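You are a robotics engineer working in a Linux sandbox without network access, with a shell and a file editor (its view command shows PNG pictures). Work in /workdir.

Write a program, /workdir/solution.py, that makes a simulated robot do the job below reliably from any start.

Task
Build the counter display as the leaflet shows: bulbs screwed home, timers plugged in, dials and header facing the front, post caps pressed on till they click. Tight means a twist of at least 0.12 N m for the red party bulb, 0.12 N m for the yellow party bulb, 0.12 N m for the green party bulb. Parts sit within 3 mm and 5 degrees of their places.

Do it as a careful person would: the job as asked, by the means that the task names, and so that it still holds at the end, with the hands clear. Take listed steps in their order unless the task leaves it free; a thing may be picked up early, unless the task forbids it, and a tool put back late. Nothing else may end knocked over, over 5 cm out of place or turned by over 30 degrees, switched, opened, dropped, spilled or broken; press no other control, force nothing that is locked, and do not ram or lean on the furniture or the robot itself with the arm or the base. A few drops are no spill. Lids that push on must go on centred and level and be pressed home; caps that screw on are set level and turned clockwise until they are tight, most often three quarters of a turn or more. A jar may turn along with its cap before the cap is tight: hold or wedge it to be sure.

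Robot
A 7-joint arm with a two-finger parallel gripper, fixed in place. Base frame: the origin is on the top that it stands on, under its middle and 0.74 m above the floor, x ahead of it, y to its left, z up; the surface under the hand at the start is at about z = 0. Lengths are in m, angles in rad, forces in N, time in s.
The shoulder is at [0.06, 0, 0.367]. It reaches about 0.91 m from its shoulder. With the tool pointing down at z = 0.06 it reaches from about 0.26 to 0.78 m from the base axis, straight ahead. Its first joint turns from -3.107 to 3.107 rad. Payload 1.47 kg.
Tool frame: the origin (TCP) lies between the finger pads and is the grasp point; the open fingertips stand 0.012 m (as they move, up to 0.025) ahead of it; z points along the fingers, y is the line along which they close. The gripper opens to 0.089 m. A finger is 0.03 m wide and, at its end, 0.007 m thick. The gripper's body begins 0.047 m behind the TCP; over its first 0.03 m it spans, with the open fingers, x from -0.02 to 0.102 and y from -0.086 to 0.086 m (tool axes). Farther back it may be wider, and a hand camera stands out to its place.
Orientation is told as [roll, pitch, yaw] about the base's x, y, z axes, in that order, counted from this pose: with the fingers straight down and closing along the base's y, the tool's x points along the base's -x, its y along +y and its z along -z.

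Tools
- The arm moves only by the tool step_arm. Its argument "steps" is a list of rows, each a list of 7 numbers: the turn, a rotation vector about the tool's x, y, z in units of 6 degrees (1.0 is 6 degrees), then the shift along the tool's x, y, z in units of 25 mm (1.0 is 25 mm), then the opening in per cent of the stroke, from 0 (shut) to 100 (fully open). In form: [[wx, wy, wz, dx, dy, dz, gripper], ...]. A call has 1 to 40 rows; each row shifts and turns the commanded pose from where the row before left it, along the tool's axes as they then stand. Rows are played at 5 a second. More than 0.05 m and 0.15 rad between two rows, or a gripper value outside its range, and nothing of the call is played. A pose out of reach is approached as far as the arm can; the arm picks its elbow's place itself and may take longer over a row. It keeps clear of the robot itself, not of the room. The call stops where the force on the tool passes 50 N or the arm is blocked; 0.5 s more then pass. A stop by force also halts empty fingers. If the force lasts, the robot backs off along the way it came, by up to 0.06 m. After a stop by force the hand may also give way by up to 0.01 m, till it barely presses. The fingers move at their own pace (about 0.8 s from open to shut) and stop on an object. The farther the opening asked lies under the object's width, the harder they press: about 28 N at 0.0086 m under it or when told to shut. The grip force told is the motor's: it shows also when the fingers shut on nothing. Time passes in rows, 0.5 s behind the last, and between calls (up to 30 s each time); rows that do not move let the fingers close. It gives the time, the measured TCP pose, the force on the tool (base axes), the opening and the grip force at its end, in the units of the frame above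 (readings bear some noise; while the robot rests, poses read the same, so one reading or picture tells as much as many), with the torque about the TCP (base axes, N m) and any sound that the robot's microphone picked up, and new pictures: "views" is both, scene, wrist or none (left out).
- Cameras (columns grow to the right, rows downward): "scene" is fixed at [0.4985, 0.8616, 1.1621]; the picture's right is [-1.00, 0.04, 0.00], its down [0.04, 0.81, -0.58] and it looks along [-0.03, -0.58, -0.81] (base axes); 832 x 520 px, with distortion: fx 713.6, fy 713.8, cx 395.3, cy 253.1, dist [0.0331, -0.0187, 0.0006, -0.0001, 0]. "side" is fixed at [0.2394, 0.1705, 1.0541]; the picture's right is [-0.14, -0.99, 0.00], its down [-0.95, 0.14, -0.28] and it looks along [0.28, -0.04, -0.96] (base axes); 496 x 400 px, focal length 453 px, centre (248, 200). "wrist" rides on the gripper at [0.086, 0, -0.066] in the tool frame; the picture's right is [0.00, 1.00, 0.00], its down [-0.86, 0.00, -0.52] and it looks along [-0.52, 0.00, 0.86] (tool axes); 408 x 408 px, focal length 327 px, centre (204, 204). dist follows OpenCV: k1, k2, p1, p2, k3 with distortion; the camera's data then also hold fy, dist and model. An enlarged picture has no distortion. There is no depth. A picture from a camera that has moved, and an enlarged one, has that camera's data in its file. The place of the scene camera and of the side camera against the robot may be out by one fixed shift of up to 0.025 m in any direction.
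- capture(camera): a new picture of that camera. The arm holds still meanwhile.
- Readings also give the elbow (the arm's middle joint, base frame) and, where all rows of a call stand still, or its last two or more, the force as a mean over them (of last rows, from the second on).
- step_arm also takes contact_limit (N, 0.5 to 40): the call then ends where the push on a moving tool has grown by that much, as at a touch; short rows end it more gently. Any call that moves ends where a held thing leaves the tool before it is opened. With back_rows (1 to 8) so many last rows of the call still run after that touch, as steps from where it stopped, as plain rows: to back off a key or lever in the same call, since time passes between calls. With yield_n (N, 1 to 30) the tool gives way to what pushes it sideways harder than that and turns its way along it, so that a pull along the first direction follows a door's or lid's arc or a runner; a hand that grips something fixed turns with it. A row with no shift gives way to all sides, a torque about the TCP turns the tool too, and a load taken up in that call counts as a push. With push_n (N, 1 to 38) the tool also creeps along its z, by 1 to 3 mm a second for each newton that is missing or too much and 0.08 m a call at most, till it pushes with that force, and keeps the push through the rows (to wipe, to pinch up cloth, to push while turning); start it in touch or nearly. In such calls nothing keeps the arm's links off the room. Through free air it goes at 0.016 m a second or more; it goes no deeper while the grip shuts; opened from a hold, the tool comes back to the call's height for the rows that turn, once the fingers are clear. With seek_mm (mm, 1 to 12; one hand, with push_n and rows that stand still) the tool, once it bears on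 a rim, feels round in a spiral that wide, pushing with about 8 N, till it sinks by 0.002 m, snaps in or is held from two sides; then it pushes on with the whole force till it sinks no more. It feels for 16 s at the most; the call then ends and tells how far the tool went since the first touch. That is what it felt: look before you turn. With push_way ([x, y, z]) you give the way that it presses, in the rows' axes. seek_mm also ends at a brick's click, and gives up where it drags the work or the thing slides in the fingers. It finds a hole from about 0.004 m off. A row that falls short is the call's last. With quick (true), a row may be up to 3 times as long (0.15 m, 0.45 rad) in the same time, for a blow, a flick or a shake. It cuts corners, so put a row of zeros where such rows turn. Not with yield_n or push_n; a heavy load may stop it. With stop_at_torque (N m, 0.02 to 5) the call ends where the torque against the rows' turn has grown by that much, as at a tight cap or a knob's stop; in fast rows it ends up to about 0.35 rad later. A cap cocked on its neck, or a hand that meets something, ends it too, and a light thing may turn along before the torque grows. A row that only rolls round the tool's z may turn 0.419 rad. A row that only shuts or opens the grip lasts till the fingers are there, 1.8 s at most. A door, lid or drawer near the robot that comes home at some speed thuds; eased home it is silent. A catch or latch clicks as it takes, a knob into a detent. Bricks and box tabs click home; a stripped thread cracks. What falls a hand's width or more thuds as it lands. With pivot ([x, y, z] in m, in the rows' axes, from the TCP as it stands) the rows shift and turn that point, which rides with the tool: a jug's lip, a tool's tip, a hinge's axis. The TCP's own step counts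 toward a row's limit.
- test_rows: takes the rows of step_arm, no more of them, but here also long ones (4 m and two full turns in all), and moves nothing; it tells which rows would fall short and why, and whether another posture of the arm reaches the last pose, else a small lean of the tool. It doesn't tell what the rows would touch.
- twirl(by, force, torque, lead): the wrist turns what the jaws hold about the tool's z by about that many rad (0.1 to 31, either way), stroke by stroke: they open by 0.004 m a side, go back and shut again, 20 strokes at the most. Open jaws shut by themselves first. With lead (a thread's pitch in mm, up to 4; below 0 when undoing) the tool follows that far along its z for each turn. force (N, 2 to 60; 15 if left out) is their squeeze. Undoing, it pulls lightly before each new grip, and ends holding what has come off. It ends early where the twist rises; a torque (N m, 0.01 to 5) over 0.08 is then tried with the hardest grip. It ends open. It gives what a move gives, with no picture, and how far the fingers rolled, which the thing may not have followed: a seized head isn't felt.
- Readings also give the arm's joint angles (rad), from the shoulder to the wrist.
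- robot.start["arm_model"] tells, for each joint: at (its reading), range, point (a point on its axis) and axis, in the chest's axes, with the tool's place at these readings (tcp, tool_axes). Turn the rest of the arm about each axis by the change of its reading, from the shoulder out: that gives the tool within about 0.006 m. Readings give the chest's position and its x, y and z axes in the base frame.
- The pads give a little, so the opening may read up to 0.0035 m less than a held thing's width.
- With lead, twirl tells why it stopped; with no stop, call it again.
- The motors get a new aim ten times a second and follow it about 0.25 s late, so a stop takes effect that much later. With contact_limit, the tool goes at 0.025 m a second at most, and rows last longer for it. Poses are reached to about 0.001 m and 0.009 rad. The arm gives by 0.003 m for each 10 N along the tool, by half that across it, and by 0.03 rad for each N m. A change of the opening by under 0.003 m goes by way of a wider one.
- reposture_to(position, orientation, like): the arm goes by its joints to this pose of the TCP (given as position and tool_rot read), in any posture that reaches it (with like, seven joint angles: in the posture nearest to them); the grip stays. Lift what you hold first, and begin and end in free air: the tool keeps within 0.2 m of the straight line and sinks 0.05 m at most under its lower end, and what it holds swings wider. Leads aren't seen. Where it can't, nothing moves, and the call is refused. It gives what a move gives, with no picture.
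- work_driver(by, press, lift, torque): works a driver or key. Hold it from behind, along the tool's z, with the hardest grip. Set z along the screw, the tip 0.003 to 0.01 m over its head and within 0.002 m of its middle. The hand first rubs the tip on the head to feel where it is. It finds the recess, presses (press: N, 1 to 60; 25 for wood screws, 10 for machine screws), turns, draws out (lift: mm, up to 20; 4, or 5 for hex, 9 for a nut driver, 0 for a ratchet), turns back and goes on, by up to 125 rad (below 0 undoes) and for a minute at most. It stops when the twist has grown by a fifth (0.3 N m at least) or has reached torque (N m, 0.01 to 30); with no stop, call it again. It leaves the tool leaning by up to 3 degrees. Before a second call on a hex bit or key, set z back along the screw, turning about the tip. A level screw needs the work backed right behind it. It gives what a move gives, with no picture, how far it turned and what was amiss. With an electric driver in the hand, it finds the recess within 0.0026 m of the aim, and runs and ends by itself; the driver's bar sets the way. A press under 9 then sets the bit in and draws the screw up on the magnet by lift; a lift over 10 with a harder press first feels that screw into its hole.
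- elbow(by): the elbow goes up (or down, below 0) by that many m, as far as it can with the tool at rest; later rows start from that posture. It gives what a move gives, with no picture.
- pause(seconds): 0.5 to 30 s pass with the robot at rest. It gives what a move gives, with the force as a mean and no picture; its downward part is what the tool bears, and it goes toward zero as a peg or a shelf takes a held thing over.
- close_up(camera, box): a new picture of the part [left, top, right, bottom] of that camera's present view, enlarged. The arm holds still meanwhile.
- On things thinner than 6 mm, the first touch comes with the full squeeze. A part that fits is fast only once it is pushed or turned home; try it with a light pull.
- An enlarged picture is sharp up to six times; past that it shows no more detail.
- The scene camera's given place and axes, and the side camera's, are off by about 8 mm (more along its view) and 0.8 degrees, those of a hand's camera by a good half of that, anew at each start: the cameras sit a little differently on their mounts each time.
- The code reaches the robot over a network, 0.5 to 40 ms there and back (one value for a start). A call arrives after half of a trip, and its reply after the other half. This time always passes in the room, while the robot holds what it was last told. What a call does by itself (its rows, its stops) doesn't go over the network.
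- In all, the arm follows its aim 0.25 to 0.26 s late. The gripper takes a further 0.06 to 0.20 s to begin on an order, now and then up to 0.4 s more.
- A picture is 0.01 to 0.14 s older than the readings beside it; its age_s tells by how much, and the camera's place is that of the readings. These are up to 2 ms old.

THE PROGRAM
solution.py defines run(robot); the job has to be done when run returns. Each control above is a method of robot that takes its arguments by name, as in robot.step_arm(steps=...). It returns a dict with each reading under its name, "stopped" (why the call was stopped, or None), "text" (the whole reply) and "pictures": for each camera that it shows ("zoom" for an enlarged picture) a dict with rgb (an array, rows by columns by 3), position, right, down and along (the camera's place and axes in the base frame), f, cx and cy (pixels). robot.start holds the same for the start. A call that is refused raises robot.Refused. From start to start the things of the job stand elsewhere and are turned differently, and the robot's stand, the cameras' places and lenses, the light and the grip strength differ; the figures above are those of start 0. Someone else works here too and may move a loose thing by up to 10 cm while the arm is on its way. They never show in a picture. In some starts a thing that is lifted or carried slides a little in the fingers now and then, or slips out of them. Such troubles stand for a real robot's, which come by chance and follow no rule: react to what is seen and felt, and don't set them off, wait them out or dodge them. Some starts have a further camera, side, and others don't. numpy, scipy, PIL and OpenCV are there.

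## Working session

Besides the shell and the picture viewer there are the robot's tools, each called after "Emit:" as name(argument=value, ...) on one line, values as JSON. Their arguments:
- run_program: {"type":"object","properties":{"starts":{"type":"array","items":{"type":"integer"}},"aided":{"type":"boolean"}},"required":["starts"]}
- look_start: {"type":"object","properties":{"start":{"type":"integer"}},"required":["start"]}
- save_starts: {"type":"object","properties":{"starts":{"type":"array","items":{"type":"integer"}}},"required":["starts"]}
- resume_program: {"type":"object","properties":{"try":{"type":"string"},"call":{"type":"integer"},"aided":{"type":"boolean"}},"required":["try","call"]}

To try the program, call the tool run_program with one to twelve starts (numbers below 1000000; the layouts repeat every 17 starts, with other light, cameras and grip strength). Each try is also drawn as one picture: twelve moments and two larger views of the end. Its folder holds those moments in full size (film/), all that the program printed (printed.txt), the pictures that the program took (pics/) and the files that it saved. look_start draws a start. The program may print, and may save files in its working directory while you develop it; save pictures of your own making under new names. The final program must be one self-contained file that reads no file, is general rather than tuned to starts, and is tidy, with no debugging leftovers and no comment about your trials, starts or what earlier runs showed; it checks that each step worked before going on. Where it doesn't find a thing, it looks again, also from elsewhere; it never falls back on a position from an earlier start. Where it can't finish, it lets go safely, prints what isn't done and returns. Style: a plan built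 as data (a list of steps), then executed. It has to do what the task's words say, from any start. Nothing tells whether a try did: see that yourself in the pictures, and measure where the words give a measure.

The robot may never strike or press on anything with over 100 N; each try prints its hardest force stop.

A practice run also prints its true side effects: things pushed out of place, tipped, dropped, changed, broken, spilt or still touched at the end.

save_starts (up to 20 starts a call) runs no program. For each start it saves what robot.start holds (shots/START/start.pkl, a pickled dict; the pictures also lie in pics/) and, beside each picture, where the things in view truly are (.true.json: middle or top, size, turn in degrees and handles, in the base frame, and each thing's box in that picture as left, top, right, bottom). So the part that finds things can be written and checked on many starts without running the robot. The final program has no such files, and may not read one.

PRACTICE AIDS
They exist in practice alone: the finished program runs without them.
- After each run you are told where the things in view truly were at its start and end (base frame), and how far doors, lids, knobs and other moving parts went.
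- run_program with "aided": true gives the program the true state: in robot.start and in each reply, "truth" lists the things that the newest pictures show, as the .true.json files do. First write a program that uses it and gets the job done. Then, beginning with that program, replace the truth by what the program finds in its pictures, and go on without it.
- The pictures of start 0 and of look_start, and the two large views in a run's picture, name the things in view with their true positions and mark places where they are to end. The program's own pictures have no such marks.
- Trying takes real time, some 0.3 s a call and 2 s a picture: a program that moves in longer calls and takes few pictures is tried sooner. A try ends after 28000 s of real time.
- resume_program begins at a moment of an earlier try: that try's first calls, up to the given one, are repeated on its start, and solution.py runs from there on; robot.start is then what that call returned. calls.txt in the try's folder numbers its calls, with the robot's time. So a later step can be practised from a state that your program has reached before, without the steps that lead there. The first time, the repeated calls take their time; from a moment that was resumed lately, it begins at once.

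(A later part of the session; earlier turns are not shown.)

View /tmp/m.png

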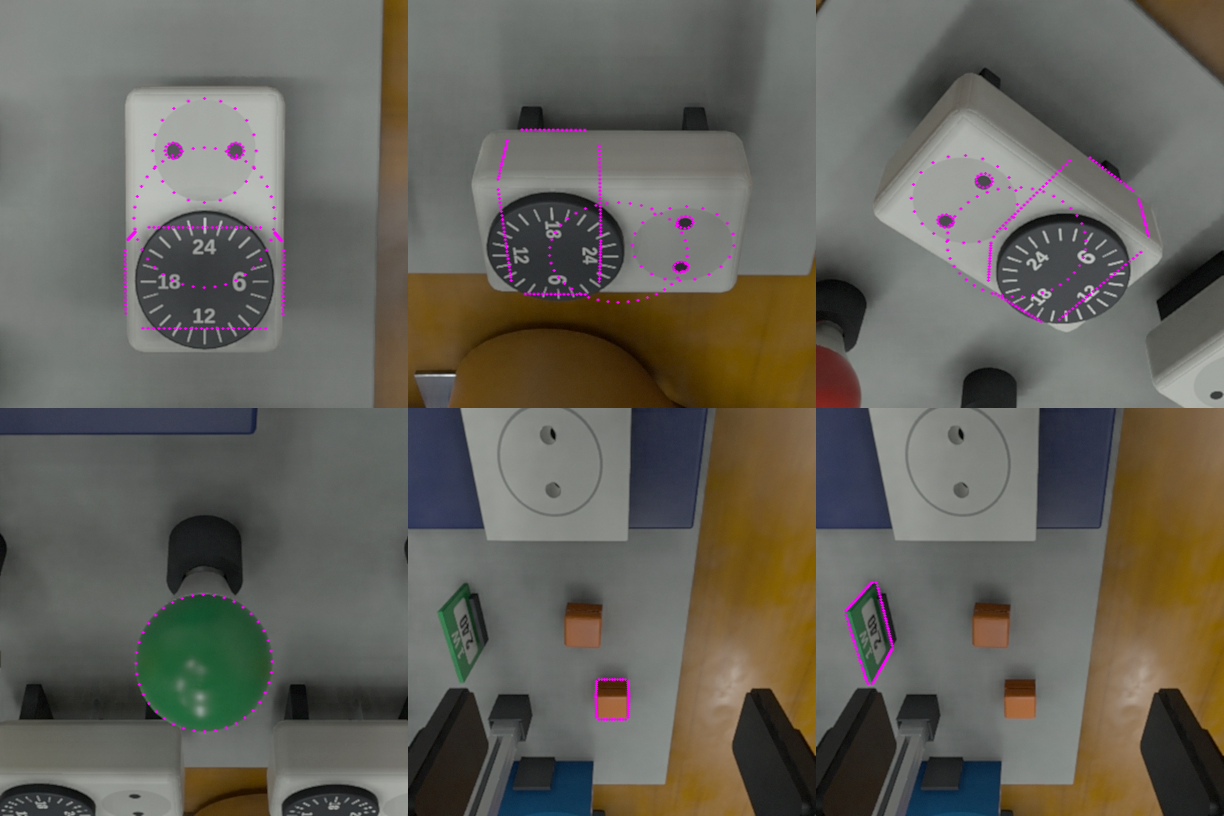

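```bash
cd /workdir && ls . dev dev/src runs && cat dev/build.sh && cat dev/src/00_head.py dev/src/10_kin.py dev/src/20_arm.py
```

```text
.:
dev
pics
runs
shots
solution.py
start0

dev:
build.sh
e1.py
kin0.py
lib0.py
mont.py
src
util.py
vis0.py

dev/src:
00_head.py
10_kin.py
20_arm.py
30_vision.py
40_kit.py

runs:
002_start8
003_start7
003_start8
004_start2
005_start9
006_start4
007_start4
#!/bin/bash
# build.sh [experiment.py]: concatenates the sources (and an experiment that overrides run) into solution.py
cd /workdir; cat dev/src/*.py $@ > solution.py; python3 -m pyflakes solution.py 2>/dev/null; python3 -c "import ast;ast.parse(open('solution.py').read())"
"""Builds the counter display: bulbs, timers, tickets, posts, header and caps.

The kit frame has its origin on the table under the plinth's middle, x to the right as seen from the front,
y to the back and z up.  Poses are 4 x 4 matrices; lengths are in m, angles in rad, forces in N.
"""
import itertools
from dataclasses import dataclass, field

import cv2
import numpy as np
from numpy.linalg import inv, norm
from scipy.ndimage import gaussian_filter1d, map_coordinates
from scipy.spatial.transform import Rotation

DEG = np.pi / 180
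X, Y, Z = np.eye(3)


class Trouble(Exception):
    """A step did not work out; it may be tried again."""


class Lost(Trouble):
    """The part has left the fingers."""


# ---------------------------------------------------------------- poses

def pose(shift=(0, 0, 0), turn=(0, 0, 0)):
    T = np.eye(4)
    T[:3, :3] = Rotation.from_rotvec(turn).as_matrix()
    T[:3, 3] = shift
    return T


def spin(axis, angle):
    return pose(turn=np.multiply(axis, angle))


def turn_of(T):
    return Rotation.from_matrix(T[..., :3, :3]).as_rotvec()


def apply(T, points):
    return np.asarray(points) @ T[:3, :3].T + T[:3, 3]


def unit(v):
    return v / np.maximum(norm(v, axis=-1, keepdims=True), 1e-12)


def raised(T, height):
    return pose(height * Z) @ T


def between(A, B, share):
    T = A @ pose(turn=share * turn_of(inv(A) @ B))
    T[:3, 3] = A[:3, 3] + share * (B[:3, 3] - A[:3, 3])
    return T


def apart(A, B):
    """Distance and angle between two poses."""
    return norm(A[:3, 3] - B[:3, 3]), norm(turn_of(inv(A) @ B))


def tilt_of(T):
    return np.arccos(np.clip(T[2, 2], -1, 1))


def wrap(angle):
    return (angle + np.pi) % (2 * np.pi) - np.pi


DOWN = spin(Y, np.pi)


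def hand_pose(at, side, lean=0.0, roll=0.0):
    """Fingers down at a point, the camera towards the azimuth `side`.

    A positive lean turns the hand about its closing line so that the camera rises; roll turns it across that line.
    """
    return pose(at, (side + np.pi) * Z) @ DOWN @ spin(Y, lean) @ spin(X, roll)


# ---------------------------------------------------------------- the robot's body and what it must keep clear of

STROKE = 0.089
CAMERA_IN_TOOL = pose((0.0863, 0, -0.0668)) @ spin(Y, -31.12 * DEG) @ spin(Z, np.pi / 2)


def tip_reach(gap):
    """How far the fingertips stand ahead of the tool's origin at this opening."""
    return np.sqrt(0.055 ** 2 - (gap / 2 - 0.009) ** 2) - 0.030


def grid(xs, ys, zs, radius):
    return [(*centre, radius) for centre in itertools.product(xs, ys, zs)]


def finger_balls(gap):
    tip, half = tip_reach(gap), gap / 2
    return np.array(
        grid((-0.012, -0.004, 0.004, 0.012), (-half - 0.004, half + 0.004), tip - np.arange(0.004, 0.04, 0.007), 0.004)
        + grid((-0.007, 0.007), (-half - 0.011, half + 0.011), (tip - 0.046,), 0.009)
        + grid((-0.004, 0.004), (-half - 0.024, half + 0.024), (tip - 0.061,), 0.011)
        + grid((0,), (-0.052 - half / 2, 0.052 + half / 2), (-0.066,), 0.013))


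PALM_BALLS = np.array(
    grid((0,), (-0.033, -0.011, 0.011, 0.033), (-0.068,), 0.023)
    + grid((0,), (-0.025, 0, 0.025), (-0.095, -0.122), 0.033)
    + grid((-0.040,), (-0.008, 0.008), (-0.085, -0.105), 0.019)
    + [(0.093, 0, -0.079, 0.022), (0.072, 0, -0.102, 0.010), (0.056, 0, -0.114, 0.010),
       (0, 0, -0.160, 0.045), (0, 0, -0.200, 0.047), (0, 0, -0.247, 0.055)])


def hand_balls(gap):
    """The hand as balls (x, y, z, radius) in the tool frame."""
    return np.vstack([finger_balls(gap), PALM_BALLS])


def block(centre, half, rounding=0.0):
    """A box with rounded edges; `half` does not include the rounding."""
    return pose(centre), np.array(half, float), rounding


def moved(T, blocks):
    return [(T @ B, half, rounding) for B, half, rounding in blocks]


def clearance(centres, radii, blocks):
    """The least gap between balls (..., n, 3) and blocks."""
    least = np.full(centres.shape[:-2], 1.0)
    for B, half, rounding in blocks:
        out = np.abs((centres - B[:3, 3]) @ B[:3, :3]) - half
        gaps = norm(np.maximum(out, 0), axis=-1) + np.minimum(out.max(-1), 0) - rounding - radii
        least = np.minimum(least, gaps.min(-1))
    return least


def carried(poses, balls):
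    return np.einsum('nij,kj->nki', poses[:, :3, :3], balls[:, :3]) + poses[:, None, :3, 3]


STAND = [block((0, 0.047, 0.085), (0.14, 0.173, 0.015)), block((-0.11, 0.175, 0.7), (0, 0, 0.6), 0.04),
         block((0.06, 0, 0.23), (0, 0, 0.13), 0.06)]


class Chain:
    """Kinematics of the arm, for many postures at a time."""

    def __init__(self, start):
        model, chest = start['arm_model'], np.array(start['chest position'])
        self.at = np.array(model['at'])
        self.low, self.high = np.array(model['range']).T
        self.points = np.array(model['point']) + chest
        self.axes = unit(np.array(model['axis']))
        self.tool = np.eye(4)
        self.tool[:3, :3] = Rotation.from_matrix(np.array(model['tool_axes']).T).as_matrix()
        self.tool[:3, 3] = np.array(model['tcp']) + chest
        self.shoulder = self.points[1]

    def forward(self, q):
        """Tool poses, and a point on each joint's axis with its direction."""
        T = np.tile(np.eye(4), (len(q), 1, 1))
        points, axes = np.zeros((2, len(q), 7, 3))
        for i, (point, axis) in enumerate(zip(self.points, self.axes)):
            points[:, i] = T[:, :3, :3] @ point + T[:, :3, 3]
            axes[:, i] = T[:, :3, :3] @ axis
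            K, angle = np.cross(np.eye(3), axis), (q[:, i] - self.at[i])[:, None, None]
            T[:, :3, :3] = T[:, :3, :3] @ (np.eye(3) + np.sin(angle) * K + (1 - np.cos(angle)) * (K @ K))
            T[:, :3, 3] = points[:, i] - T[:, :3, :3] @ point
        return T @ self.tool, points, axes

    def strain(self, q):
        """Per joint, how far it has entered the outer fifth of its range (signed; 1 at the end)."""
        share = (2 * q - self.low - self.high) / (self.high - self.low)
        return np.sign(share) * np.maximum(np.abs(share) - 0.8, 0) / 0.2

    def solve(self, goals, q, relax=0):
        """Postures near q for the goal poses, and which were reached.  `relax` rounds also ease the elbow."""
        q = np.array(q, float)
        for step in range(relax + 15):
            T, points, axes = self.forward(q)
            turn = Rotation.from_matrix(goals[:, :3, :3] @ T[:, :3, :3].transpose(0, 2, 1)).as_rotvec()
            error = np.hstack([goals[:, :3, 3] - T[:, :3, 3], 0.3 * turn])
            reached = norm(error, axis=1) < 1e-4
            if step >= relax and reached.all():
                break
            J = np.concatenate([np.cross(axes, T[:, None, :3, 3] - points), 0.3 * axes], axis=2).transpose(0, 2, 1)
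            wish = np.zeros_like(q)
            if step < relax:
                wish = -0.3 * self.strain(q) * (1, 1, 1, 1, 1, 1, 0)
                wish[:, 2] -= 0.1 * q[:, 2]
            rest = error[..., None] - J @ wish[..., None]
            change = wish + (J.transpose(0, 2, 1) @ np.linalg.solve(J @ J.transpose(0, 2, 1) + 1e-4 * np.eye(6), rest))[..., 0]
            q += change / np.maximum(np.abs(change).max(1, keepdims=True) / 0.4, 1)
            q[:, :6] = np.clip(q[:, :6], self.low[:6] + 0.02, self.high[:6] - 0.02)
            if step < relax:
                q[:, 6] = wrap(q[:, 6])
        return q, reached & (np.abs(q[:, 6]) < self.high[6] - 0.05)

    def postures(self, goals):
        """Three postures for each goal: wrist as usual and turned over either way.  Shapes (n, 3, 7) and (n, 3)."""
        seeds = np.array([(0, 0, 0, 2.0, 0, 1.1, 0), (0, 0, 0, 2.6, 2.6, -0.6, 0), (0, 0, 0, 2.6, -2.6, -0.6, 0)])
        goals = np.repeat(goals, 3, axis=0)
        q = np.tile(seeds, (len(goals) // 3, 1))
        q[:, 0] = np.arctan2(goals[:, 1, 3] - self.shoulder[1], goals[:, 0, 3] - self.shoulder[0])
        across = self.forward(q)[0][:, :3, :3].transpose(0, 2, 1) @ goals[:, :3, 0, None]
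        q[:, 6] = np.arctan2(across[:, 1, 0], across[:, 0, 0])
        q, reached = self.solve(goals, q, relax=25)
        return q.reshape(-1, 3, 7), reached.reshape(-1, 3)

    def body(self, q, balls):
        """Centres and radii of the balls that stand for the forearm and for what the tool carries."""
        T, points, axes = self.forward(q)
        forearm = points[:, 5, None] - axes[:, 4, None] * np.arange(0, 0.31, 0.06)[:, None]
        centres = np.concatenate([forearm, points[:, 3, None], carried(T, balls)], axis=1)
        return centres, np.r_[np.full(7, 0.06), balls[:, 3]]

    def awkwardness(self, q):
        """Grows near the joints' ends, with the elbow swung out and with the arm stretched straight."""
        wrist = self.forward(q)[1][:, 5]
        span = norm(self.points[3] - self.shoulder) + norm(self.points[5] - self.points[3])
        stretch = np.maximum(norm(wrist - self.shoulder, axis=1) - span + 0.03, 0) / 0.03
        return 2 * (self.strain(q) ** 2).sum(1) + 0.1 * q[:, 2] ** 2 + 0.05 * q[:, 4] ** 2 + 2 * stretch ** 2


# ---------------------------------------------------------------- moving the arm

NO_LOAD = np.zeros((0, 4))


class Arm:
    """Drives the robot and keeps its latest readings."""

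    def __init__(self, robot):
        self.robot = robot
        self.chain = Chain(robot.start)
        self.opening = STROKE
        self.load = NO_LOAD
        self.sounds = []
        self.note(robot.start)

    def note(self, reply):
        self.tool = pose(reply['position'], Rotation.from_euler('xyz', reply['tool_rot']).as_rotvec()) @ DOWN
        self.q = np.array(reply['joint angles'])
        self.gap = reply['finger_gap']
        self.force = np.array(reply.get('mean force', reply['force']))
        self.torque = np.array(reply['ft_torque'])
        self.stopped = reply['stopped']
        self.text = reply['text']
        return reply

    def balls(self):
        return np.vstack([hand_balls(max(self.gap, self.opening)), self.load])

    def rows(self, goals, pace=0.04, turn=0.13):
        """Rows that lead from the present pose through the goals, with at most `pace` and `turn` a row."""
        rows, here = [], self.tool
        for goal in goals:
            distance, angle = apart(here, goal)
            count, start = max(1, int(np.ceil(max(distance / pace, angle / turn)))), here
            for i in range(count):
                there = between(start, goal, (i + 1) / count)
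                step, here = inv(here) @ there, there
                rows.append([*(turn_of(step) / (6 * DEG)).tolist(), *(step[:3, 3] / 0.025).tolist(), self.per_cent()])
        return rows

    def per_cent(self):
        return float(np.clip(100 * self.opening / STROKE, 0, 100))

    def still(self, count=1):
        return [[0, 0, 0, 0, 0, 0, self.per_cent()]] * count

    def play(self, rows, **options):
        """Plays rows; True if they ran to their end."""
        for first in range(0, len(rows), 40):
            self.note(self.robot.step_arm(steps=rows[first:first + 40], **options))
            if self.stopped:
                return False
        return True

    def move(self, *goals, pace=0.04, turn=0.13, **options):
        return self.play(self.rows(goals, pace, turn), **options)

    def can_move(self, *goals):
        return 'would fall short' not in self.robot.test_rows(steps=self.rows(goals, 0.1, 0.5))

    def set_opening(self, opening):
        self.opening = opening
        self.play(self.still())

    def picture(self, box=None):
        """A picture of the hand camera.  Its place also gives the tool's pose, more exactly than the readings do."""
        if box is None:
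            picture = self.robot.capture(camera='wrist')['pictures']['wrist']
        else:
            picture = self.robot.close_up(camera='wrist', box=box)['pictures']['zoom']
        self.tool = camera_pose(picture) @ inv(CAMERA_IN_TOOL)
        return picture

    def reposture(self, q):
        goal = self.chain.forward(q[None])[0][0]
        orientation = Rotation.from_matrix((goal @ DOWN)[:3, :3]).as_euler('xyz')
        try:
            self.note(self.robot.reposture_to(position=goal[:3, 3].tolist(), orientation=orientation.tolist(),
                                              like=q.tolist()))
        except self.robot.Refused as refusal:
            raise Trouble(f'the arm cannot go there: {refusal}') from None


def camera_pose(picture):
    axes = np.array([picture['right'], picture['down'], picture['along']]).T
    return pose(picture['position'], Rotation.from_matrix(axes).as_rotvec())
```

```bash
cd /workdir && cat dev/src/30_vision.py dev/src/40_kit.py dev/util.py dev/mont.py
```

```text
# ---------------------------------------------------------------- fitting shapes to pictures

BRIGHT = np.ones(3) / 3


class View:
    """A picture, its camera, and the blocks that may stand between the camera and what it looks at."""

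    def __init__(self, picture, mount=np.eye(4), balance=1.0):
        self.rgb = (picture['rgb'] * balance).astype(np.float32)
        self.size = np.array(self.rgb.shape[1::-1])
        self.given = camera_pose(picture)
        self.pose = self.given @ mount
        self.focal = np.array([picture['f'], picture.get('fy', picture['f'])])
        self.centre = np.array([picture['cx'], picture['cy']]) - 0.5
        self.bend = np.array(picture.get('dist', (0.0, 0.0)))[:2]
        self.screens = []

    def pixels(self, points):
        """Where points given in the camera's frame show."""
        flat = points[..., :2] / np.maximum(points[..., 2:], 1e-3)
        r2 = np.minimum((flat * flat).sum(-1, keepdims=True), 1)
        return self.centre + self.focal * flat * (1 + self.bend[0] * r2 + self.bend[1] * r2 * r2)

    def project(self, points):
        return self.pixels(apply(inv(self.pose), points))

    def ray(self, pixel):
        flat = (np.asarray(pixel) - self.centre) / self.focal
        r2 = flat @ flat
        return self.pose[:3, :3] @ unit(np.r_[flat / (1 + self.bend[0] * r2 + self.bend[1] * r2 * r2), 1])

    def on_level(self, pixel, height):
        eye, ray = self.pose[:3, 3], self.ray(pixel)
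        return eye + ray * (height - eye[2]) / min(ray[2], -1e-3)

    def inside(self, pixels, border=1):
        return ((pixels >= border) & (pixels <= self.size - 1 - border)).all(-1)

    def colours(self, pixels):
        flat = pixels.reshape(len(pixels), -1, 2).astype(np.float32)
        found = cv2.remap(self.rgb, flat, None, cv2.INTER_LINEAR, borderMode=cv2.BORDER_REPLICATE)
        return found.reshape(*pixels.shape[:-1], 3)

    def look_up(self, image, points):
        """Values of a one-channel image at points of the base frame; 0 outside the picture."""
        pixels = self.project(points)
        column, row = np.moveaxis(np.clip(np.rint(pixels), 0, self.size - 1).astype(int), -1, 0)
        return image[row, column] * self.inside(pixels)

    def sees(self, points):
        return self.inside(self.project(points), 3) & ~screened(self.pose[:3, 3], points, self.screens)

    def box_around(self, points, border=6):
        """A box for close_up that holds the points."""
        pixels = self.project(points)
        low, high = pixels.min(0) - border, pixels.max(0) + border
        half = np.minimum(self.size * max(((high - low) / self.size).max(), 1 / 6), self.size) / 2
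        middle = np.clip((low + high) / 2, half, self.size - half)
        return np.rint(np.r_[middle - half, middle + half]).astype(int).tolist()


def screened(eye, points, blocks):
    """Which of the points are hidden from the eye by a block."""
    hidden = np.zeros(len(points), bool)
    for B, half, rounding in blocks:
        origin, ways = apply(inv(B), eye), (points - eye) @ B[:3, :3]
        ways = np.where(np.abs(ways) < 1e-9, 1e-9, ways)
        near, far = np.sort([(-half - rounding - origin) / ways, (half + rounding - origin) / ways], axis=0)
        hidden |= np.maximum(near.max(1), 0) < np.minimum(far.min(1), 1 - 0.002 / norm(ways, axis=1))
    return hidden


# An edge is a row of 13 numbers: a point, the edge's direction there, a direction that leads out of the shape, the
# mix of red, green and blue that is stronger inside than outside, and 1 if that mix may just as well be weaker.

def edges(points, along, outward, mix, either=0):
    count = len(points)
    return np.hstack([np.broadcast_to(part, (count, width))
                      for part, width in ((points, 3), (along, 3), (outward, 3), (mix, 3), (either, 1))])


def line(a, b, outward, mix, count, trim=0.12, either=0):
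    a, b = np.array(a, float), np.array(b, float)
    return edges(a + np.linspace(trim, 1 - trim, count)[:, None] * (b - a), unit(b - a), outward, mix, either)


def ring(centre, radius, mix, count, normal=Z):
    first = unit(np.cross(normal, X if abs(normal[0]) < 0.9 else Y))
    angles = np.arange(count)[:, None] * 2 * np.pi / count
    outward = np.cos(angles) * first + np.sin(angles) * np.cross(normal, first)
    return edges(np.add(centre, radius * outward), np.cross(normal, outward), outward, mix)


def frame(centre, half_x, half_y, mix, count, trim=0.15):
    """The four sides of a level rectangle."""
    return np.vstack([line(np.add(centre, out - along), np.add(centre, out + along), unit(out), mix, count, trim)
                      for out, along in ((half_x * X, half_y * Y), (-half_x * X, half_y * Y),
                                         (half_y * Y, half_x * X), (-half_y * Y, half_x * X))])


def skyline(rim, eye):
    """Those edges of a top face whose side wall is turned away from the eye."""
    return rim[((rim[:, :3] - eye) * rim[:, 6:9]).sum(1) > -0.01]


def ball_outline(centre, radius, eye, mix, count):
    way, distance = unit(eye - centre), norm(eye - centre)
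    return ring(centre + way * radius ** 2 / distance, radius * np.sqrt(1 - (radius / distance) ** 2), mix, count, way)


def box_outline(centre, half, eye, mix, spacing, rounding=0.0, either=0):
    """The silhouette of a box; `half` includes the rounding."""
    found, axes, half = [], np.eye(3), np.array(half, float)
    for i, j, k in ((0, 1, 2), (1, 2, 0), (2, 0, 1)):
        for a, b in itertools.product((-1, 1), repeat=2):
            corner = np.add(centre, a * (half[j] - rounding) * axes[j] + b * (half[k] - rounding) * axes[k])
            way = eye - corner
            if (a * way[j] > rounding) != (b * way[k] > rounding):
                outward = unit(np.cross(axes[i], way))
                outward *= np.sign(outward @ (a * axes[j] + b * axes[k]))
                middle, reach = corner + rounding * outward, (half[i] - rounding) * axes[i]
                count = int(np.clip(2 * half[i] / spacing, 2, 24))
                found.append(line(middle - reach, middle + reach, outward, mix, count, max(0.3 / count, 0.04), either))
    return np.vstack(found)


def edge_pixels(view, shape, T):
    """Pixels of the edges of a shape that stands at T in the camera's frame, and their outward normals."""
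    at = view.pixels(apply(T, shape[:, :3]))
    along = view.pixels(apply(T, shape[:, :3] + 1e-4 * shape[:, 3:6])) - at
    outward = view.pixels(apply(T, shape[:, :3] + 1e-4 * shape[:, 6:9])) - at
    normals = unit(along[:, ::-1] * (1, -1))
    return at, normals * np.sign((normals * outward).sum(1))[:, None]


def contrasts(view, shape, at, normals, reach):
    """How strong an edge of the right kind is at each offset along the normals."""
    step = max(0.5, reach / 16)
    count = int(np.ceil(reach / step)) + 4
    offsets = np.arange(-count, count + 1) * step
    spots = at[:, None, None] + offsets[:, None, None] * normals[:, None, None] \
        + np.array([-1.2, 0, 1.2])[:, None] * (normals[:, ::-1] * (1, -1))[:, None, None]
    colours = view.colours(spots).mean(2)
    slope = -gaussian_filter1d(np.einsum('nkc,nc->nk', colours, shape[:, 9:12]), 1.6, axis=1, order=1) / step
    slope = np.where(shape[:, 12:] > 0, np.abs(slope), slope) * view.inside(spots[:, :, 1])
    level = 12 + colours.mean((1, 2))[:, None]
    return offsets[3:-3], (slope * max(1, step) / level)[:, 3:-3]


def best_shift(view, shape, at, normals, reach):
    """The shift of the whole outline, in pixels, that lays it best on the picture's edges."""
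    step = max(1.0, reach / 14)
    span = np.arange(-reach, reach + step / 2, step)
    shifts = np.stack(np.meshgrid(span, span), -1).reshape(-1, 2)
    spots, across = at[:, None] + shifts, (1.0 + step / 2) * normals[:, None]
    inner, outer = view.colours(spots - across), view.colours(spots + across)
    step_down = np.einsum('nkc,nc->nk', inner - outer, shape[:, 9:12]) / (12 + (inner + outer).mean(-1) / 2)
    step_down = np.where(shape[:, 12:] > 0, np.abs(step_down), step_down) * view.inside(spots)
    return shifts[np.clip(step_down, -0.1, 0.25).sum(0).argmax()]


def match_edges(view, outline, T, reach, slide=0.0):
    """Visible edge points of a shape at T in the camera's frame, their matches in the picture, and which are good."""
    shape = outline(inv(T)[:3, 3])
    shape = shape[view.sees(apply(view.pose @ T, shape[:, :3]))]
    if len(shape) < 4:
        return np.zeros((0, 3)), np.zeros((0, 2)), np.zeros((0, 2)), np.zeros(0, bool)
    at, normals = edge_pixels(view, shape, T)
    scale = view.focal[0] / np.median(apply(T, shape[:, :3])[:, 2])
    if slide:
        at = at + best_shift(view, shape, at, normals, slide * scale)
    offsets, strength = contrasts(view, shape, at, normals, max(1.5, reach * scale))
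    peaks = (strength[:, 1:-1] >= strength[:, :-2]) & (strength[:, 1:-1] >= strength[:, 2:])
    best = (strength[:, 1:-1] * peaks * (1 - 0.5 * (offsets[1:-1] / offsets[-1]) ** 2)).argmax(1)
    rows = np.arange(len(best))
    before, top, after = (strength[rows, best + i] for i in range(3))
    fraction = np.clip(0.5 * (before - after) / np.minimum(before - 2 * top + after, -1e-9), -0.5, 0.5)
    offset = offsets[best + 1] + fraction * (offsets[1] - offsets[0])
    return shape[:, :3], at + offset[:, None] * normals, normals, peaks[rows, best] & (top > 0.015)


@dataclass
class Fit:
    values: np.ndarray
    spread: np.ndarray
    support: float
    count: int


def fit(terms, spread, reaches, slide=0.0):
    """Parameters, starting from zero with the given spread, that lay outlines on pictures.

    A term is a view, an outline, and a function from the parameters to the shape's pose in that camera's frame.
    """
    spread = np.array(spread, float)
    values, tweak = np.zeros(len(spread)), np.eye(len(spread)) * 1e-6
    for turn, reach in enumerate(reaches):
        matches = [match_edges(view, outline, place(values), reach, slide if turn == 0 else 0)
                   for view, outline, place in terms]
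        good = np.concatenate([match[3] for match in matches])
        metres = np.concatenate([apply(place(values), match[0])[:, 2] / view.focal[0]
                                 for (view, _, place), match in zip(terms, matches)])
        noise = np.hypot(0.3, 6e-5 / metres)

        def misses(trial):
            return np.concatenate([((view.pixels(apply(place(trial), points)) - found) * normals).sum(1)
                                   for (view, _, place), (points, found, normals, _) in zip(terms, matches)])

        miss = misses(values)
        slopes = np.array([misses(values + change) - miss for change in tweak]).T * 1e6
        step = np.zeros(len(spread))
        for softness in ((8, 3, 1, 1) if turn == 0 and slide else (2, 1, 1, 1)):
            weights = good / noise ** 2 / (1 + ((miss + slopes @ step) / softness / (noise + 0.2 * reach / metres)) ** 2)
            normal = (slopes.T * weights) @ slopes + np.diag(spread ** -2)
            step = -np.linalg.solve(normal, (slopes.T * weights) @ miss + values / spread ** 2)
        values = values + step
    close = good & (np.abs(miss + slopes @ step) < 3 * noise)
    return Fit(values, np.sqrt(np.diag(inv(normal))), close.mean() if len(close) else 0.0, int(close.sum()))


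def nudge(values):
    return pose(values[:3], values[3:6])


def fit_pose(views, outline, guess, shift, turn, reaches, slide=0.0):
    """The pose near the guess that fits the views; `shift` and `turn` are its spreads along the guess's own axes."""
    terms = [(view, outline, lambda values, seen=inv(view.pose) @ guess: seen @ nudge(values)) for view in views]
    result = fit(terms, np.r_[np.broadcast_to(shift, 3), np.broadcast_to(turn, 3)], reaches, slide)
    return guess @ nudge(result.values), result


def ramp(values, low, high):
    return np.clip((values - low) / (high - low), 0, 1)


# ---------------------------------------------------------------- the plinth and the kit board, in the kit frame

BOARD_TOP, PLINTH_TOP = 0.009, 0.035
LAMPS = [np.array((x, 0.005, 0.0635)) for x in (-0.072, 0, 0.072)]
OUTLETS = [np.array((x, -0.022, 0.057)) for x in (-0.148, 0.148)]
SLOTS = [np.array((x, -0.066, 0.0442)) for x in (-0.072, 0, 0.072)]
SLEEVES = [np.array((x, 0.066, 0.070)) for x in (-0.12, 0.12)]


def standing(top, half_x, half_y, foot=0.0):
    return block((top[0], top[1], (top[2] + foot) / 2), (half_x, half_y, (top[2] - foot) / 2))


FITTINGS = ([standing(top, 0.013, 0.013) for top in LAMPS] + [standing(top, 0.03, 0.03) for top in OUTLETS]
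            + [standing(top, 0.0286, 0.0051) for top in SLOTS] + [standing(top, 0.0123, 0.0123) for top in SLEEVES])
FIXTURES = (FITTINGS + [block((0, 0, BOARD_TOP - 0.1), (2, 2, 0.1)), standing((0, 0, PLINTH_TOP), 0.18, 0.085)]
            + [standing((0.245, y, 0.031), 0.014, 0.014) for y in (-0.02, 0.07, 0.16)]
            + [standing((0.36, y + dy, 0.031), 0.024, 0.004) for y in (0.015, 0.145) for dy in (-0.03, 0.03)]
            + [standing((-0.325, y, 0.031), 0.013, 0.013) for y in (0.03, 0.13)])
BACKDROP = [(pose((0, 0.335, 0.125), -32 * DEG * X), np.array((0.215, 0.012, 0.17)), 0.0),
            block((0, 0.66, 0.5), (2, 0.2, 0.6))]

PLINTH_RIMS = np.vstack(
    [frame(top, 0.03, 0.03, BRIGHT, 8) for top in OUTLETS]
    + [frame(top, 0.0286, 0.0051, BRIGHT, 5, 0.25) for top in SLOTS]
    + [frame(top, 0.0123, 0.0123, BRIGHT, 5, 0.25) for top in SLEEVES]
    + [ring(top, 0.015, BRIGHT, 24) for top in LAMPS]
    + [ring((*top[:2], 0.040), 0.022, BRIGHT, 20) for top in LAMPS]
    + [frame((0, 0, PLINTH_TOP - 0.0005), 0.18, 0.085, -BRIGHT, 10, 0.05)])
PLINTH_HOLES = np.vstack([ring(top, 0.00745, -BRIGHT, 16) for top in LAMPS]
                         + [ring(top + x * X, 0.0029, -BRIGHT, 10) for top in OUTLETS for x in (-0.0095, 0.0095)])


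def plinth_outline(eye):
    shape = np.vstack([skyline(PLINTH_RIMS, eye), PLINTH_HOLES])
    return shape[~screened(eye, shape[:, :3] + 0.001 * Z, FITTINGS)]


WHITE_SPOTS = np.array([top + (x, y, 0) for top in OUTLETS for x in (-0.02, 0.02) for y in (-0.02, 0, 0.02)]
                       + [top + (x, 0, -0.008) for top in LAMPS for x in (-0.01, 0.01)]
                       + [top - 0.012 * Z for top in SLEEVES for _ in range(2)])
BLUE_SPOTS = np.array([(x, y, PLINTH_TOP) for x, y in itertools.chain(
    itertools.product((-0.09, -0.045, 0, 0.045, 0.09), (-0.042, 0.05, 0.074)),
    itertools.product((-0.166, 0.166), (-0.072, 0.04, 0.072)))])
BOARD_SPOTS = np.array([(x, y, 0.02) for x, y in itertools.chain(
    itertools.product((-0.15, -0.075, 0, 0.075, 0.15), (-0.11, 0.11)),
    itertools.product((-0.205, 0.205), (-0.06, 0, 0.06)))])


def plinth_guesses(view, count=4):
    """The likeliest poses of the kit, judged by the plinth's blue top and white fittings."""
    rgb = cv2.GaussianBlur(view.rgb, (0, 0), max(1.0, 0.003 * view.focal[0] / view.pose[2, 3]))
    blue = ramp((rgb[..., 2] - rgb[..., :2].max(-1)) / (rgb[..., 2] + 10), 0.06, 0.2)
    light = np.log(rgb.min(-1) + 5)
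    white = ramp(light, *np.percentile(light, (35, 97)))
    span = np.arange(-0.9, 0.9, 0.008)
    places = np.stack(np.meshgrid(span, span, [0.0]), -1).reshape(-1, 3)
    around = np.array([(x, y, PLINTH_TOP) for x in (-0.05, 0, 0.05) for y in (-0.05, 0, 0.05)])
    blueness = view.look_up(blue, places[:, None] + around).mean(1)
    places = places[np.argsort(-blueness)[:min(1500, max(1, (blueness > 0.25).sum()))]]
    angles, scores = np.arange(0, 360, 4) * DEG, []
    for angle in angles:
        def mean(image, spots):
            return view.look_up(image, places[:, None] + apply(spin(Z, angle), spots)).mean(1)
        scores.append(mean(blue - 0.5 * white, BLUE_SPOTS) + mean(white - blue, WHITE_SPOTS) - mean(blue, BOARD_SPOTS))
    scores, guesses = np.array(scores), []
    for _ in range(count):
        i, j = np.unravel_index(scores.argmax(), scores.shape)
        guesses.append(pose(places[j], angles[i] * Z))
        scores[np.ix_(np.abs(wrap(angles - angles[i])) < 0.3, norm(places - places[j], axis=1) < 0.04)] = -9
    return guesses


def find_plinth(view):
    """The kit's pose as one view shows it, or None."""
    fits = [fit_pose([view], plinth_outline, guess, (0.02, 0.02, 0.01), (0.01, 0.01, 0.1),
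                     (0.007, 0.005, 0.003, 0.002, 0.001), slide=0.012) for guess in plinth_guesses(view)]
    found, result = max(fits, key=lambda pair: pair[1].count)
    if result.support < 0.35 or result.count < 80:
        return None
    level = view.on_level(view.project(apply(found, 0.05 * Z)), 0.05)
    return pose((*level[:2], 0), np.arctan2(found[1, 0], found[0, 0]) * Z)


def calibrate(views, kit, mount, kit_spread, mount_spread, slide):
    """Refines the kit's pose and a camera's mount together, from pictures of the plinth."""
    terms = [(view, plinth_outline, lambda values, given=view.given:
              inv(given @ mount @ nudge(values[6:])) @ kit @ nudge(values)) for view in views]
    result = fit(terms, np.r_[kit_spread, mount_spread], (0.004, 0.003, 0.002, 0.001, 0.0006, 0.0006), slide)
    return kit @ nudge(result.values), mount @ nudge(result.values[6:]), result


def white_balance(view, kit):
    """Gains that turn the outlets' tops a neutral white."""
    spots = apply(kit, WHITE_SPOTS[:12])
    white = np.median(view.colours(view.project(spots[view.sees(spots)])), axis=0)
    return white.mean() / white


import sys,pickle,time,json,glob; sys.path.insert(0,'/workdir')
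from solution import *
from PIL import Image
np.set_printoptions(suppress=True,precision=2,linewidth=170)
def draw(view,items,k=1,gamma=.7):
    im=cv2.resize((255*(view.rgb.clip(0,255)/255)**gamma).astype('uint8'),None,fx=k,fy=k,interpolation=cv2.INTER_CUBIC)
    for outline,T in items:
        E=outline(apply(inv(T),view.pose[:3,3]));P=apply(T,E[:,:3])
        for (x,y),v in zip(view.project(P),view.sees(P)):
            if abs(x)<5000 and abs(y)<5000: cv2.circle(im,(int(((x+.5)*k-.5)*16),int(((y+.5)*k-.5)*16)),14,(255,0,255) if v else (0,200,255),-1,cv2.LINE_AA,4)
    return im
def tile(ims,cols,out='/tmp/m.png'):
    h=max(i.shape[0] for i in ims);w=max(i.shape[1] for i in ims);M=np.zeros((h*((len(ims)+cols-1)//cols),w*cols,3),'uint8')
    for n,i in enumerate(ims): M[n//cols*h:n//cols*h+i.shape[0],n%cols*w:n%cols*w+i.shape[1]]=i
    Image.fromarray(M).save(out)
LAYOUT={**{s:(.4428,.0809,-135) for s in(0,1,5,8,9,16)},**{s:(.4074,.0452,-135) for s in(6,10,11)},**{s:(.256,.12,-90) for s in(2,4)},**{s:(.256,.32,-90) for s in(3,12,13,15)},7:(.256,-.18,-90),14:(.256,.02,-90)}
def true_kit(s):
    x,y,a=LAYOUT[s%17];return pose((x,y,0),a*DEG*Z)
import sys
from PIL import Image, ImageDraw
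def mont(files,out,cols=4,w=480,crop=True):
    ims=[]
    for f in files:
        im=Image.open(f).convert('RGB')
        if crop and im.width>im.height:
            d=(im.width-im.height)//2; im=im.crop((d,0,d+im.height,im.height))
        h=int(w*im.height/im.width); im=im.resize((w,h),Image.LANCZOS)
        ImageDraw.Draw(im).text((3,3),f.split('/')[-1],fill=(255,255,0)); ims.append(im)
    h=max(i.height for i in ims); rows=(len(ims)+cols-1)//cols
    M=Image.new('RGB',(cols*w,rows*h))
    for i,im in enumerate(ims): M.paste(im,(i%cols*w,i//cols*h))
    M.save(out)
if __name__=='__main__':
    mont(sys.argv[4:],'/tmp/m.png',int(sys.argv[1]),int(sys.argv[2]),sys.argv[3]=='c')
```

View /workdir/start0/pics/000_scene.png

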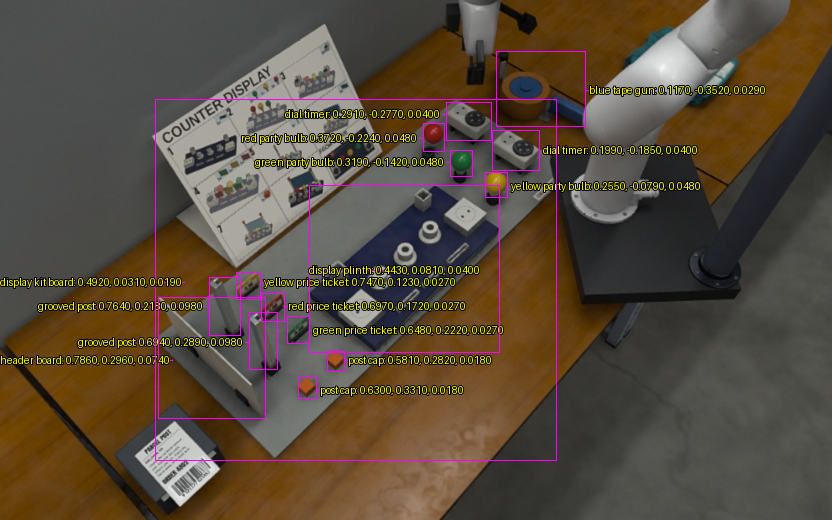

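```bash
cd /workdir && cat dev/e1.py | head -80; ls runs/005_start9 | tr '\n' ' '; python3 -c "
import json
print(json.dumps(json.load(open('shots/0/pics/000_scene.true.json')))[:3500])" 2>/dev/null || ls shots/0 shots/0/pics
```

```text
import pickle
def run(robot):
    np.set_printoptions(suppress=True,precision=2,linewidth=160)
    a=Arm(robot);log=[]
    a.move(raised(a.tool,0.33-a.tool[2,3]))
    G=hand_pose((0.42,0.15,0.2),0.3)
    q,ok=a.chain.postures(G[None]); a.reposture(q[0,0]); a.picture()
    C=G.copy()
    def step(tag,*ds):
        nonlocal C
        rows=[]
        for d in ds:
            rows.append([0,0,0,*(G[:3,:3].T@d/0.025).tolist(),100]); C=pose(d)@C
        a.play(rows); a.picture()
        log.append((tag,1000*(C[:3,3]-G[:3,3]),1000*(a.tool[:3,3]-C[:3,3]),1000*turn_of(a.tool@inv(G)),a.q*1000-q[0,0]*1000))
    e=Y*0.0004
    for i in range(10): step('+y',e)
    for i in range(8): step('-y',-e)
    for i in range(8): step('+x',X*0.0004)
    for i in range(4): step('updown',Z*0.01,0*Z,-Z*0.01)
    for i in range(4): step('updown+',Z*0.01+X*.0003,0*Z,-Z*0.01)
    for i in range(4): step('ret-y',Y*0.01,0*Z,-Y*0.01)
    for i in range(2): step('ret+y',-Y*0.01,0*Z,Y*0.01)
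    for i in range(8): step('-z',-Z*0.0004)
    for l in log: print(l[0],l[1].round(1),l[2],l[3].round(1),l[4].round(0).astype(int))
calls.txt film film.png pics printed.txt solution.py v00.pkl v00.png v00z0.pkl v00z0.png v01.pkl v01.png v01z0.pkl v01z0.png v02.pkl v02.png v02z0.pkl v02z0.png v03.pkl v03.png v03z0.pkl v03z0.png v03z1.pkl v03z1.png v03z2.pkl v03z2.png v03z3.pkl v03z3.png v04.pkl v04.png v04z0.pkl v04z0.png v04z1.pkl v04z1.png v04z2.pkl v04z2.png v04z3.pkl v04z3.png v05.pkl v05.png v05z0.pkl v05z0.png v06.pkl v06.png v06z0.pkl v06z0.png v07.pkl v07.png v07z0.pkl v07z0.png v08.pkl v08.png v08z0.pkl v08z0.png v09.pkl v09.png v09z0.pkl v09z0.png v10.pkl v10.png v10z0.pkl v10z0.png v10z1.pkl v10z1.png v10z2.pkl v10z2.png v10z3.pkl v10z3.png v11.pkl v11.png v11z0.pkl v11z0.png v11z1.pkl v11z1.png v11z2.pkl v11z2.png v11z3.pkl v11z3.png v12.pkl v12.png v12z0.pkl v12z0.png v13.pkl v13.png v13z0.pkl v13z0.png v14.pkl v14.png v14z0.pkl v14z0.png v15.pkl v15.png v15z0.pkl v15z0.png v16.pkl v16.png v16z0.pkl v16z0.png v17.pkl v17.png v17z0.pkl v17z0.png v18.pkl v18.png v18z0.pkl v18z0.png v20.pkl v20.png v20z0.pkl v20z0.png v21.pkl v21.png v21z0.pkl v21z0.png v22.pkl v22.png v22z0.pkl v22z0.png v24.pkl v24.png v24z0.pkl v24z0.png {"time_s": 0.0, "things": [{"name": "grooved post", "centre": [0.694, 0.289, 0.098], "size": [0.016, 0.016, 0.177], "yaw": -135.0, "tilt": 0, "foot_top_z": [0.009, 0.186], "box": [249, 312, 277, 369]}, {"name": "grooved post", "centre": [0.764, 0.218, 0.098], "size": [0.016, 0.016, 0.177], "yaw": -135.0, "tilt": 0, "foot_top_z": [0.009, 0.186], "box": [209, 277, 240, 335]}, {"name": "header board", "centre": [0.786, 0.296, 0.074], "size": [0.238, 0.003, 0.13], "yaw": -45.0, "tilt": 0, "foot_top_z": [0.009, 0.139], "box": [158, 297, 265, 418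]}, {"name": "red price ticket", "centre": [0.697, 0.172, 0.027], "size": [0.05, 0.003, 0.036], "yaw": -135.0, "tilt": 0, "foot_top_z": [0.009, 0.045], "box": [261, 293, 284, 321]}, {"name": "yellow price ticket", "centre": [0.747, 0.123, 0.027], "size": [0.05, 0.003, 0.036], "yaw": -135.0, "tilt": 0, "foot_top_z": [0.009, 0.045], "box": [236, 272, 260, 299]}, {"name": "green price ticket", "centre": [0.648, 0.222, 0.027], "size": [0.05, 0.003, 0.036], "yaw": -135.0, "tilt": 0, "foot_top_z": [0.009, 0.045], "box": [287, 316, 309, 343]}, {"name": "post cap", "centre": [0.63, 0.331, 0.018], "size": [0.023, 0.023, 0.018], "yaw": -135.0, "tilt": 0, "foot_top_z": [0.009, 0.027], "box": [298, 377, 316, 398]}, {"name": "post cap", "centre": [0.581, 0.282, 0.018], "size": [0.023, 0.023, 0.018], "yaw": -135.0, "tilt": 0, "foot_top_z": [0.009, 0.027], "box": [327, 351, 344, 371]}, {"name": "red party bulb", "centre": [0.372, -0.224, 0.048], "size": [0.045, 0.045, 0.078], "yaw": -34.0, "tilt": 0, "foot_top_z": [0.009, 0.087], "box": [423, 123, 444, 151]}, {"name": "yellow party bulb", "centre": [0.255, -0.079, 0.048], "size": [0.045, 0.045, 0.078], "yaw": -135.0, "tilt": 0, "foot_top_z": [0.009, 0.087], "box": [485, 172, 507, 197]}, {"name": "green party bulb", "centre": [0.319, -0.142, 0.048], "size": [0.045, 0.045, 0.078], "yaw": -135.0, "tilt": 0, "foot_top_z": [0.009, 0.087], "box": [450, 150, 472, 176]}, {"name": "dial timer", "centre": [0.199, -0.185, 0.04], "size": [0.052, 0.088, 0.056], "yaw": -135.0, "tilt": 0, "foot_top_z": [0.012, 0.068], "box": [492, 130, 539, 170]}, {"name": "dial timer", "centre": [0.291, -0.277, 0.04], "size": [0.052, 0.088, 0.056], "yaw": -135.0, "tilt": 0, "foot_top_z": [0.012, 0.068], "box": [446, 102, 491, 140]}, {"name": "blue tape gun", "centre":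 [0.117, -0.352, 0.029], "size": [0.307, 0.125, 0.058], "yaw": -43.0, "tilt": 0, "foot_top_z": [0.0, 0.058], "handles": [[0.037, -0.301, 0.029]], "box": [496, 51, 585, 126]}, {"name": "display plinth", "centre": [0.443, 0.081, 0.04], "size": [0.36, 0.17, 0.061], "yaw": -135.0, "tilt": 0, "foot_top_z": [0.009, 0.07], "box": [309, 185, 499, 352]}, {"name": "display kit board", "centre": [0.492, 0.031, 0.019], "size": [0.86, 0.33, 0.037], "yaw": -135.0, "tilt": 0, "foot_top_z": [0.0, 0.037], "box": [155, 99, 556, 460]}]}
```

```bash
cd /workdir && R=runs/005_start9; python3 dev/mont.py 4 408 n $R/v14.png $R/v15z0.png $R/v16z0.png $R/v17.png $R/v18.png $R/v18z0.png $R/v20.png $R/v20z0.png $R/v21.png $R/v22.png $R/v22z0.png $R/v24z0.png
```

```text
(no output)
```

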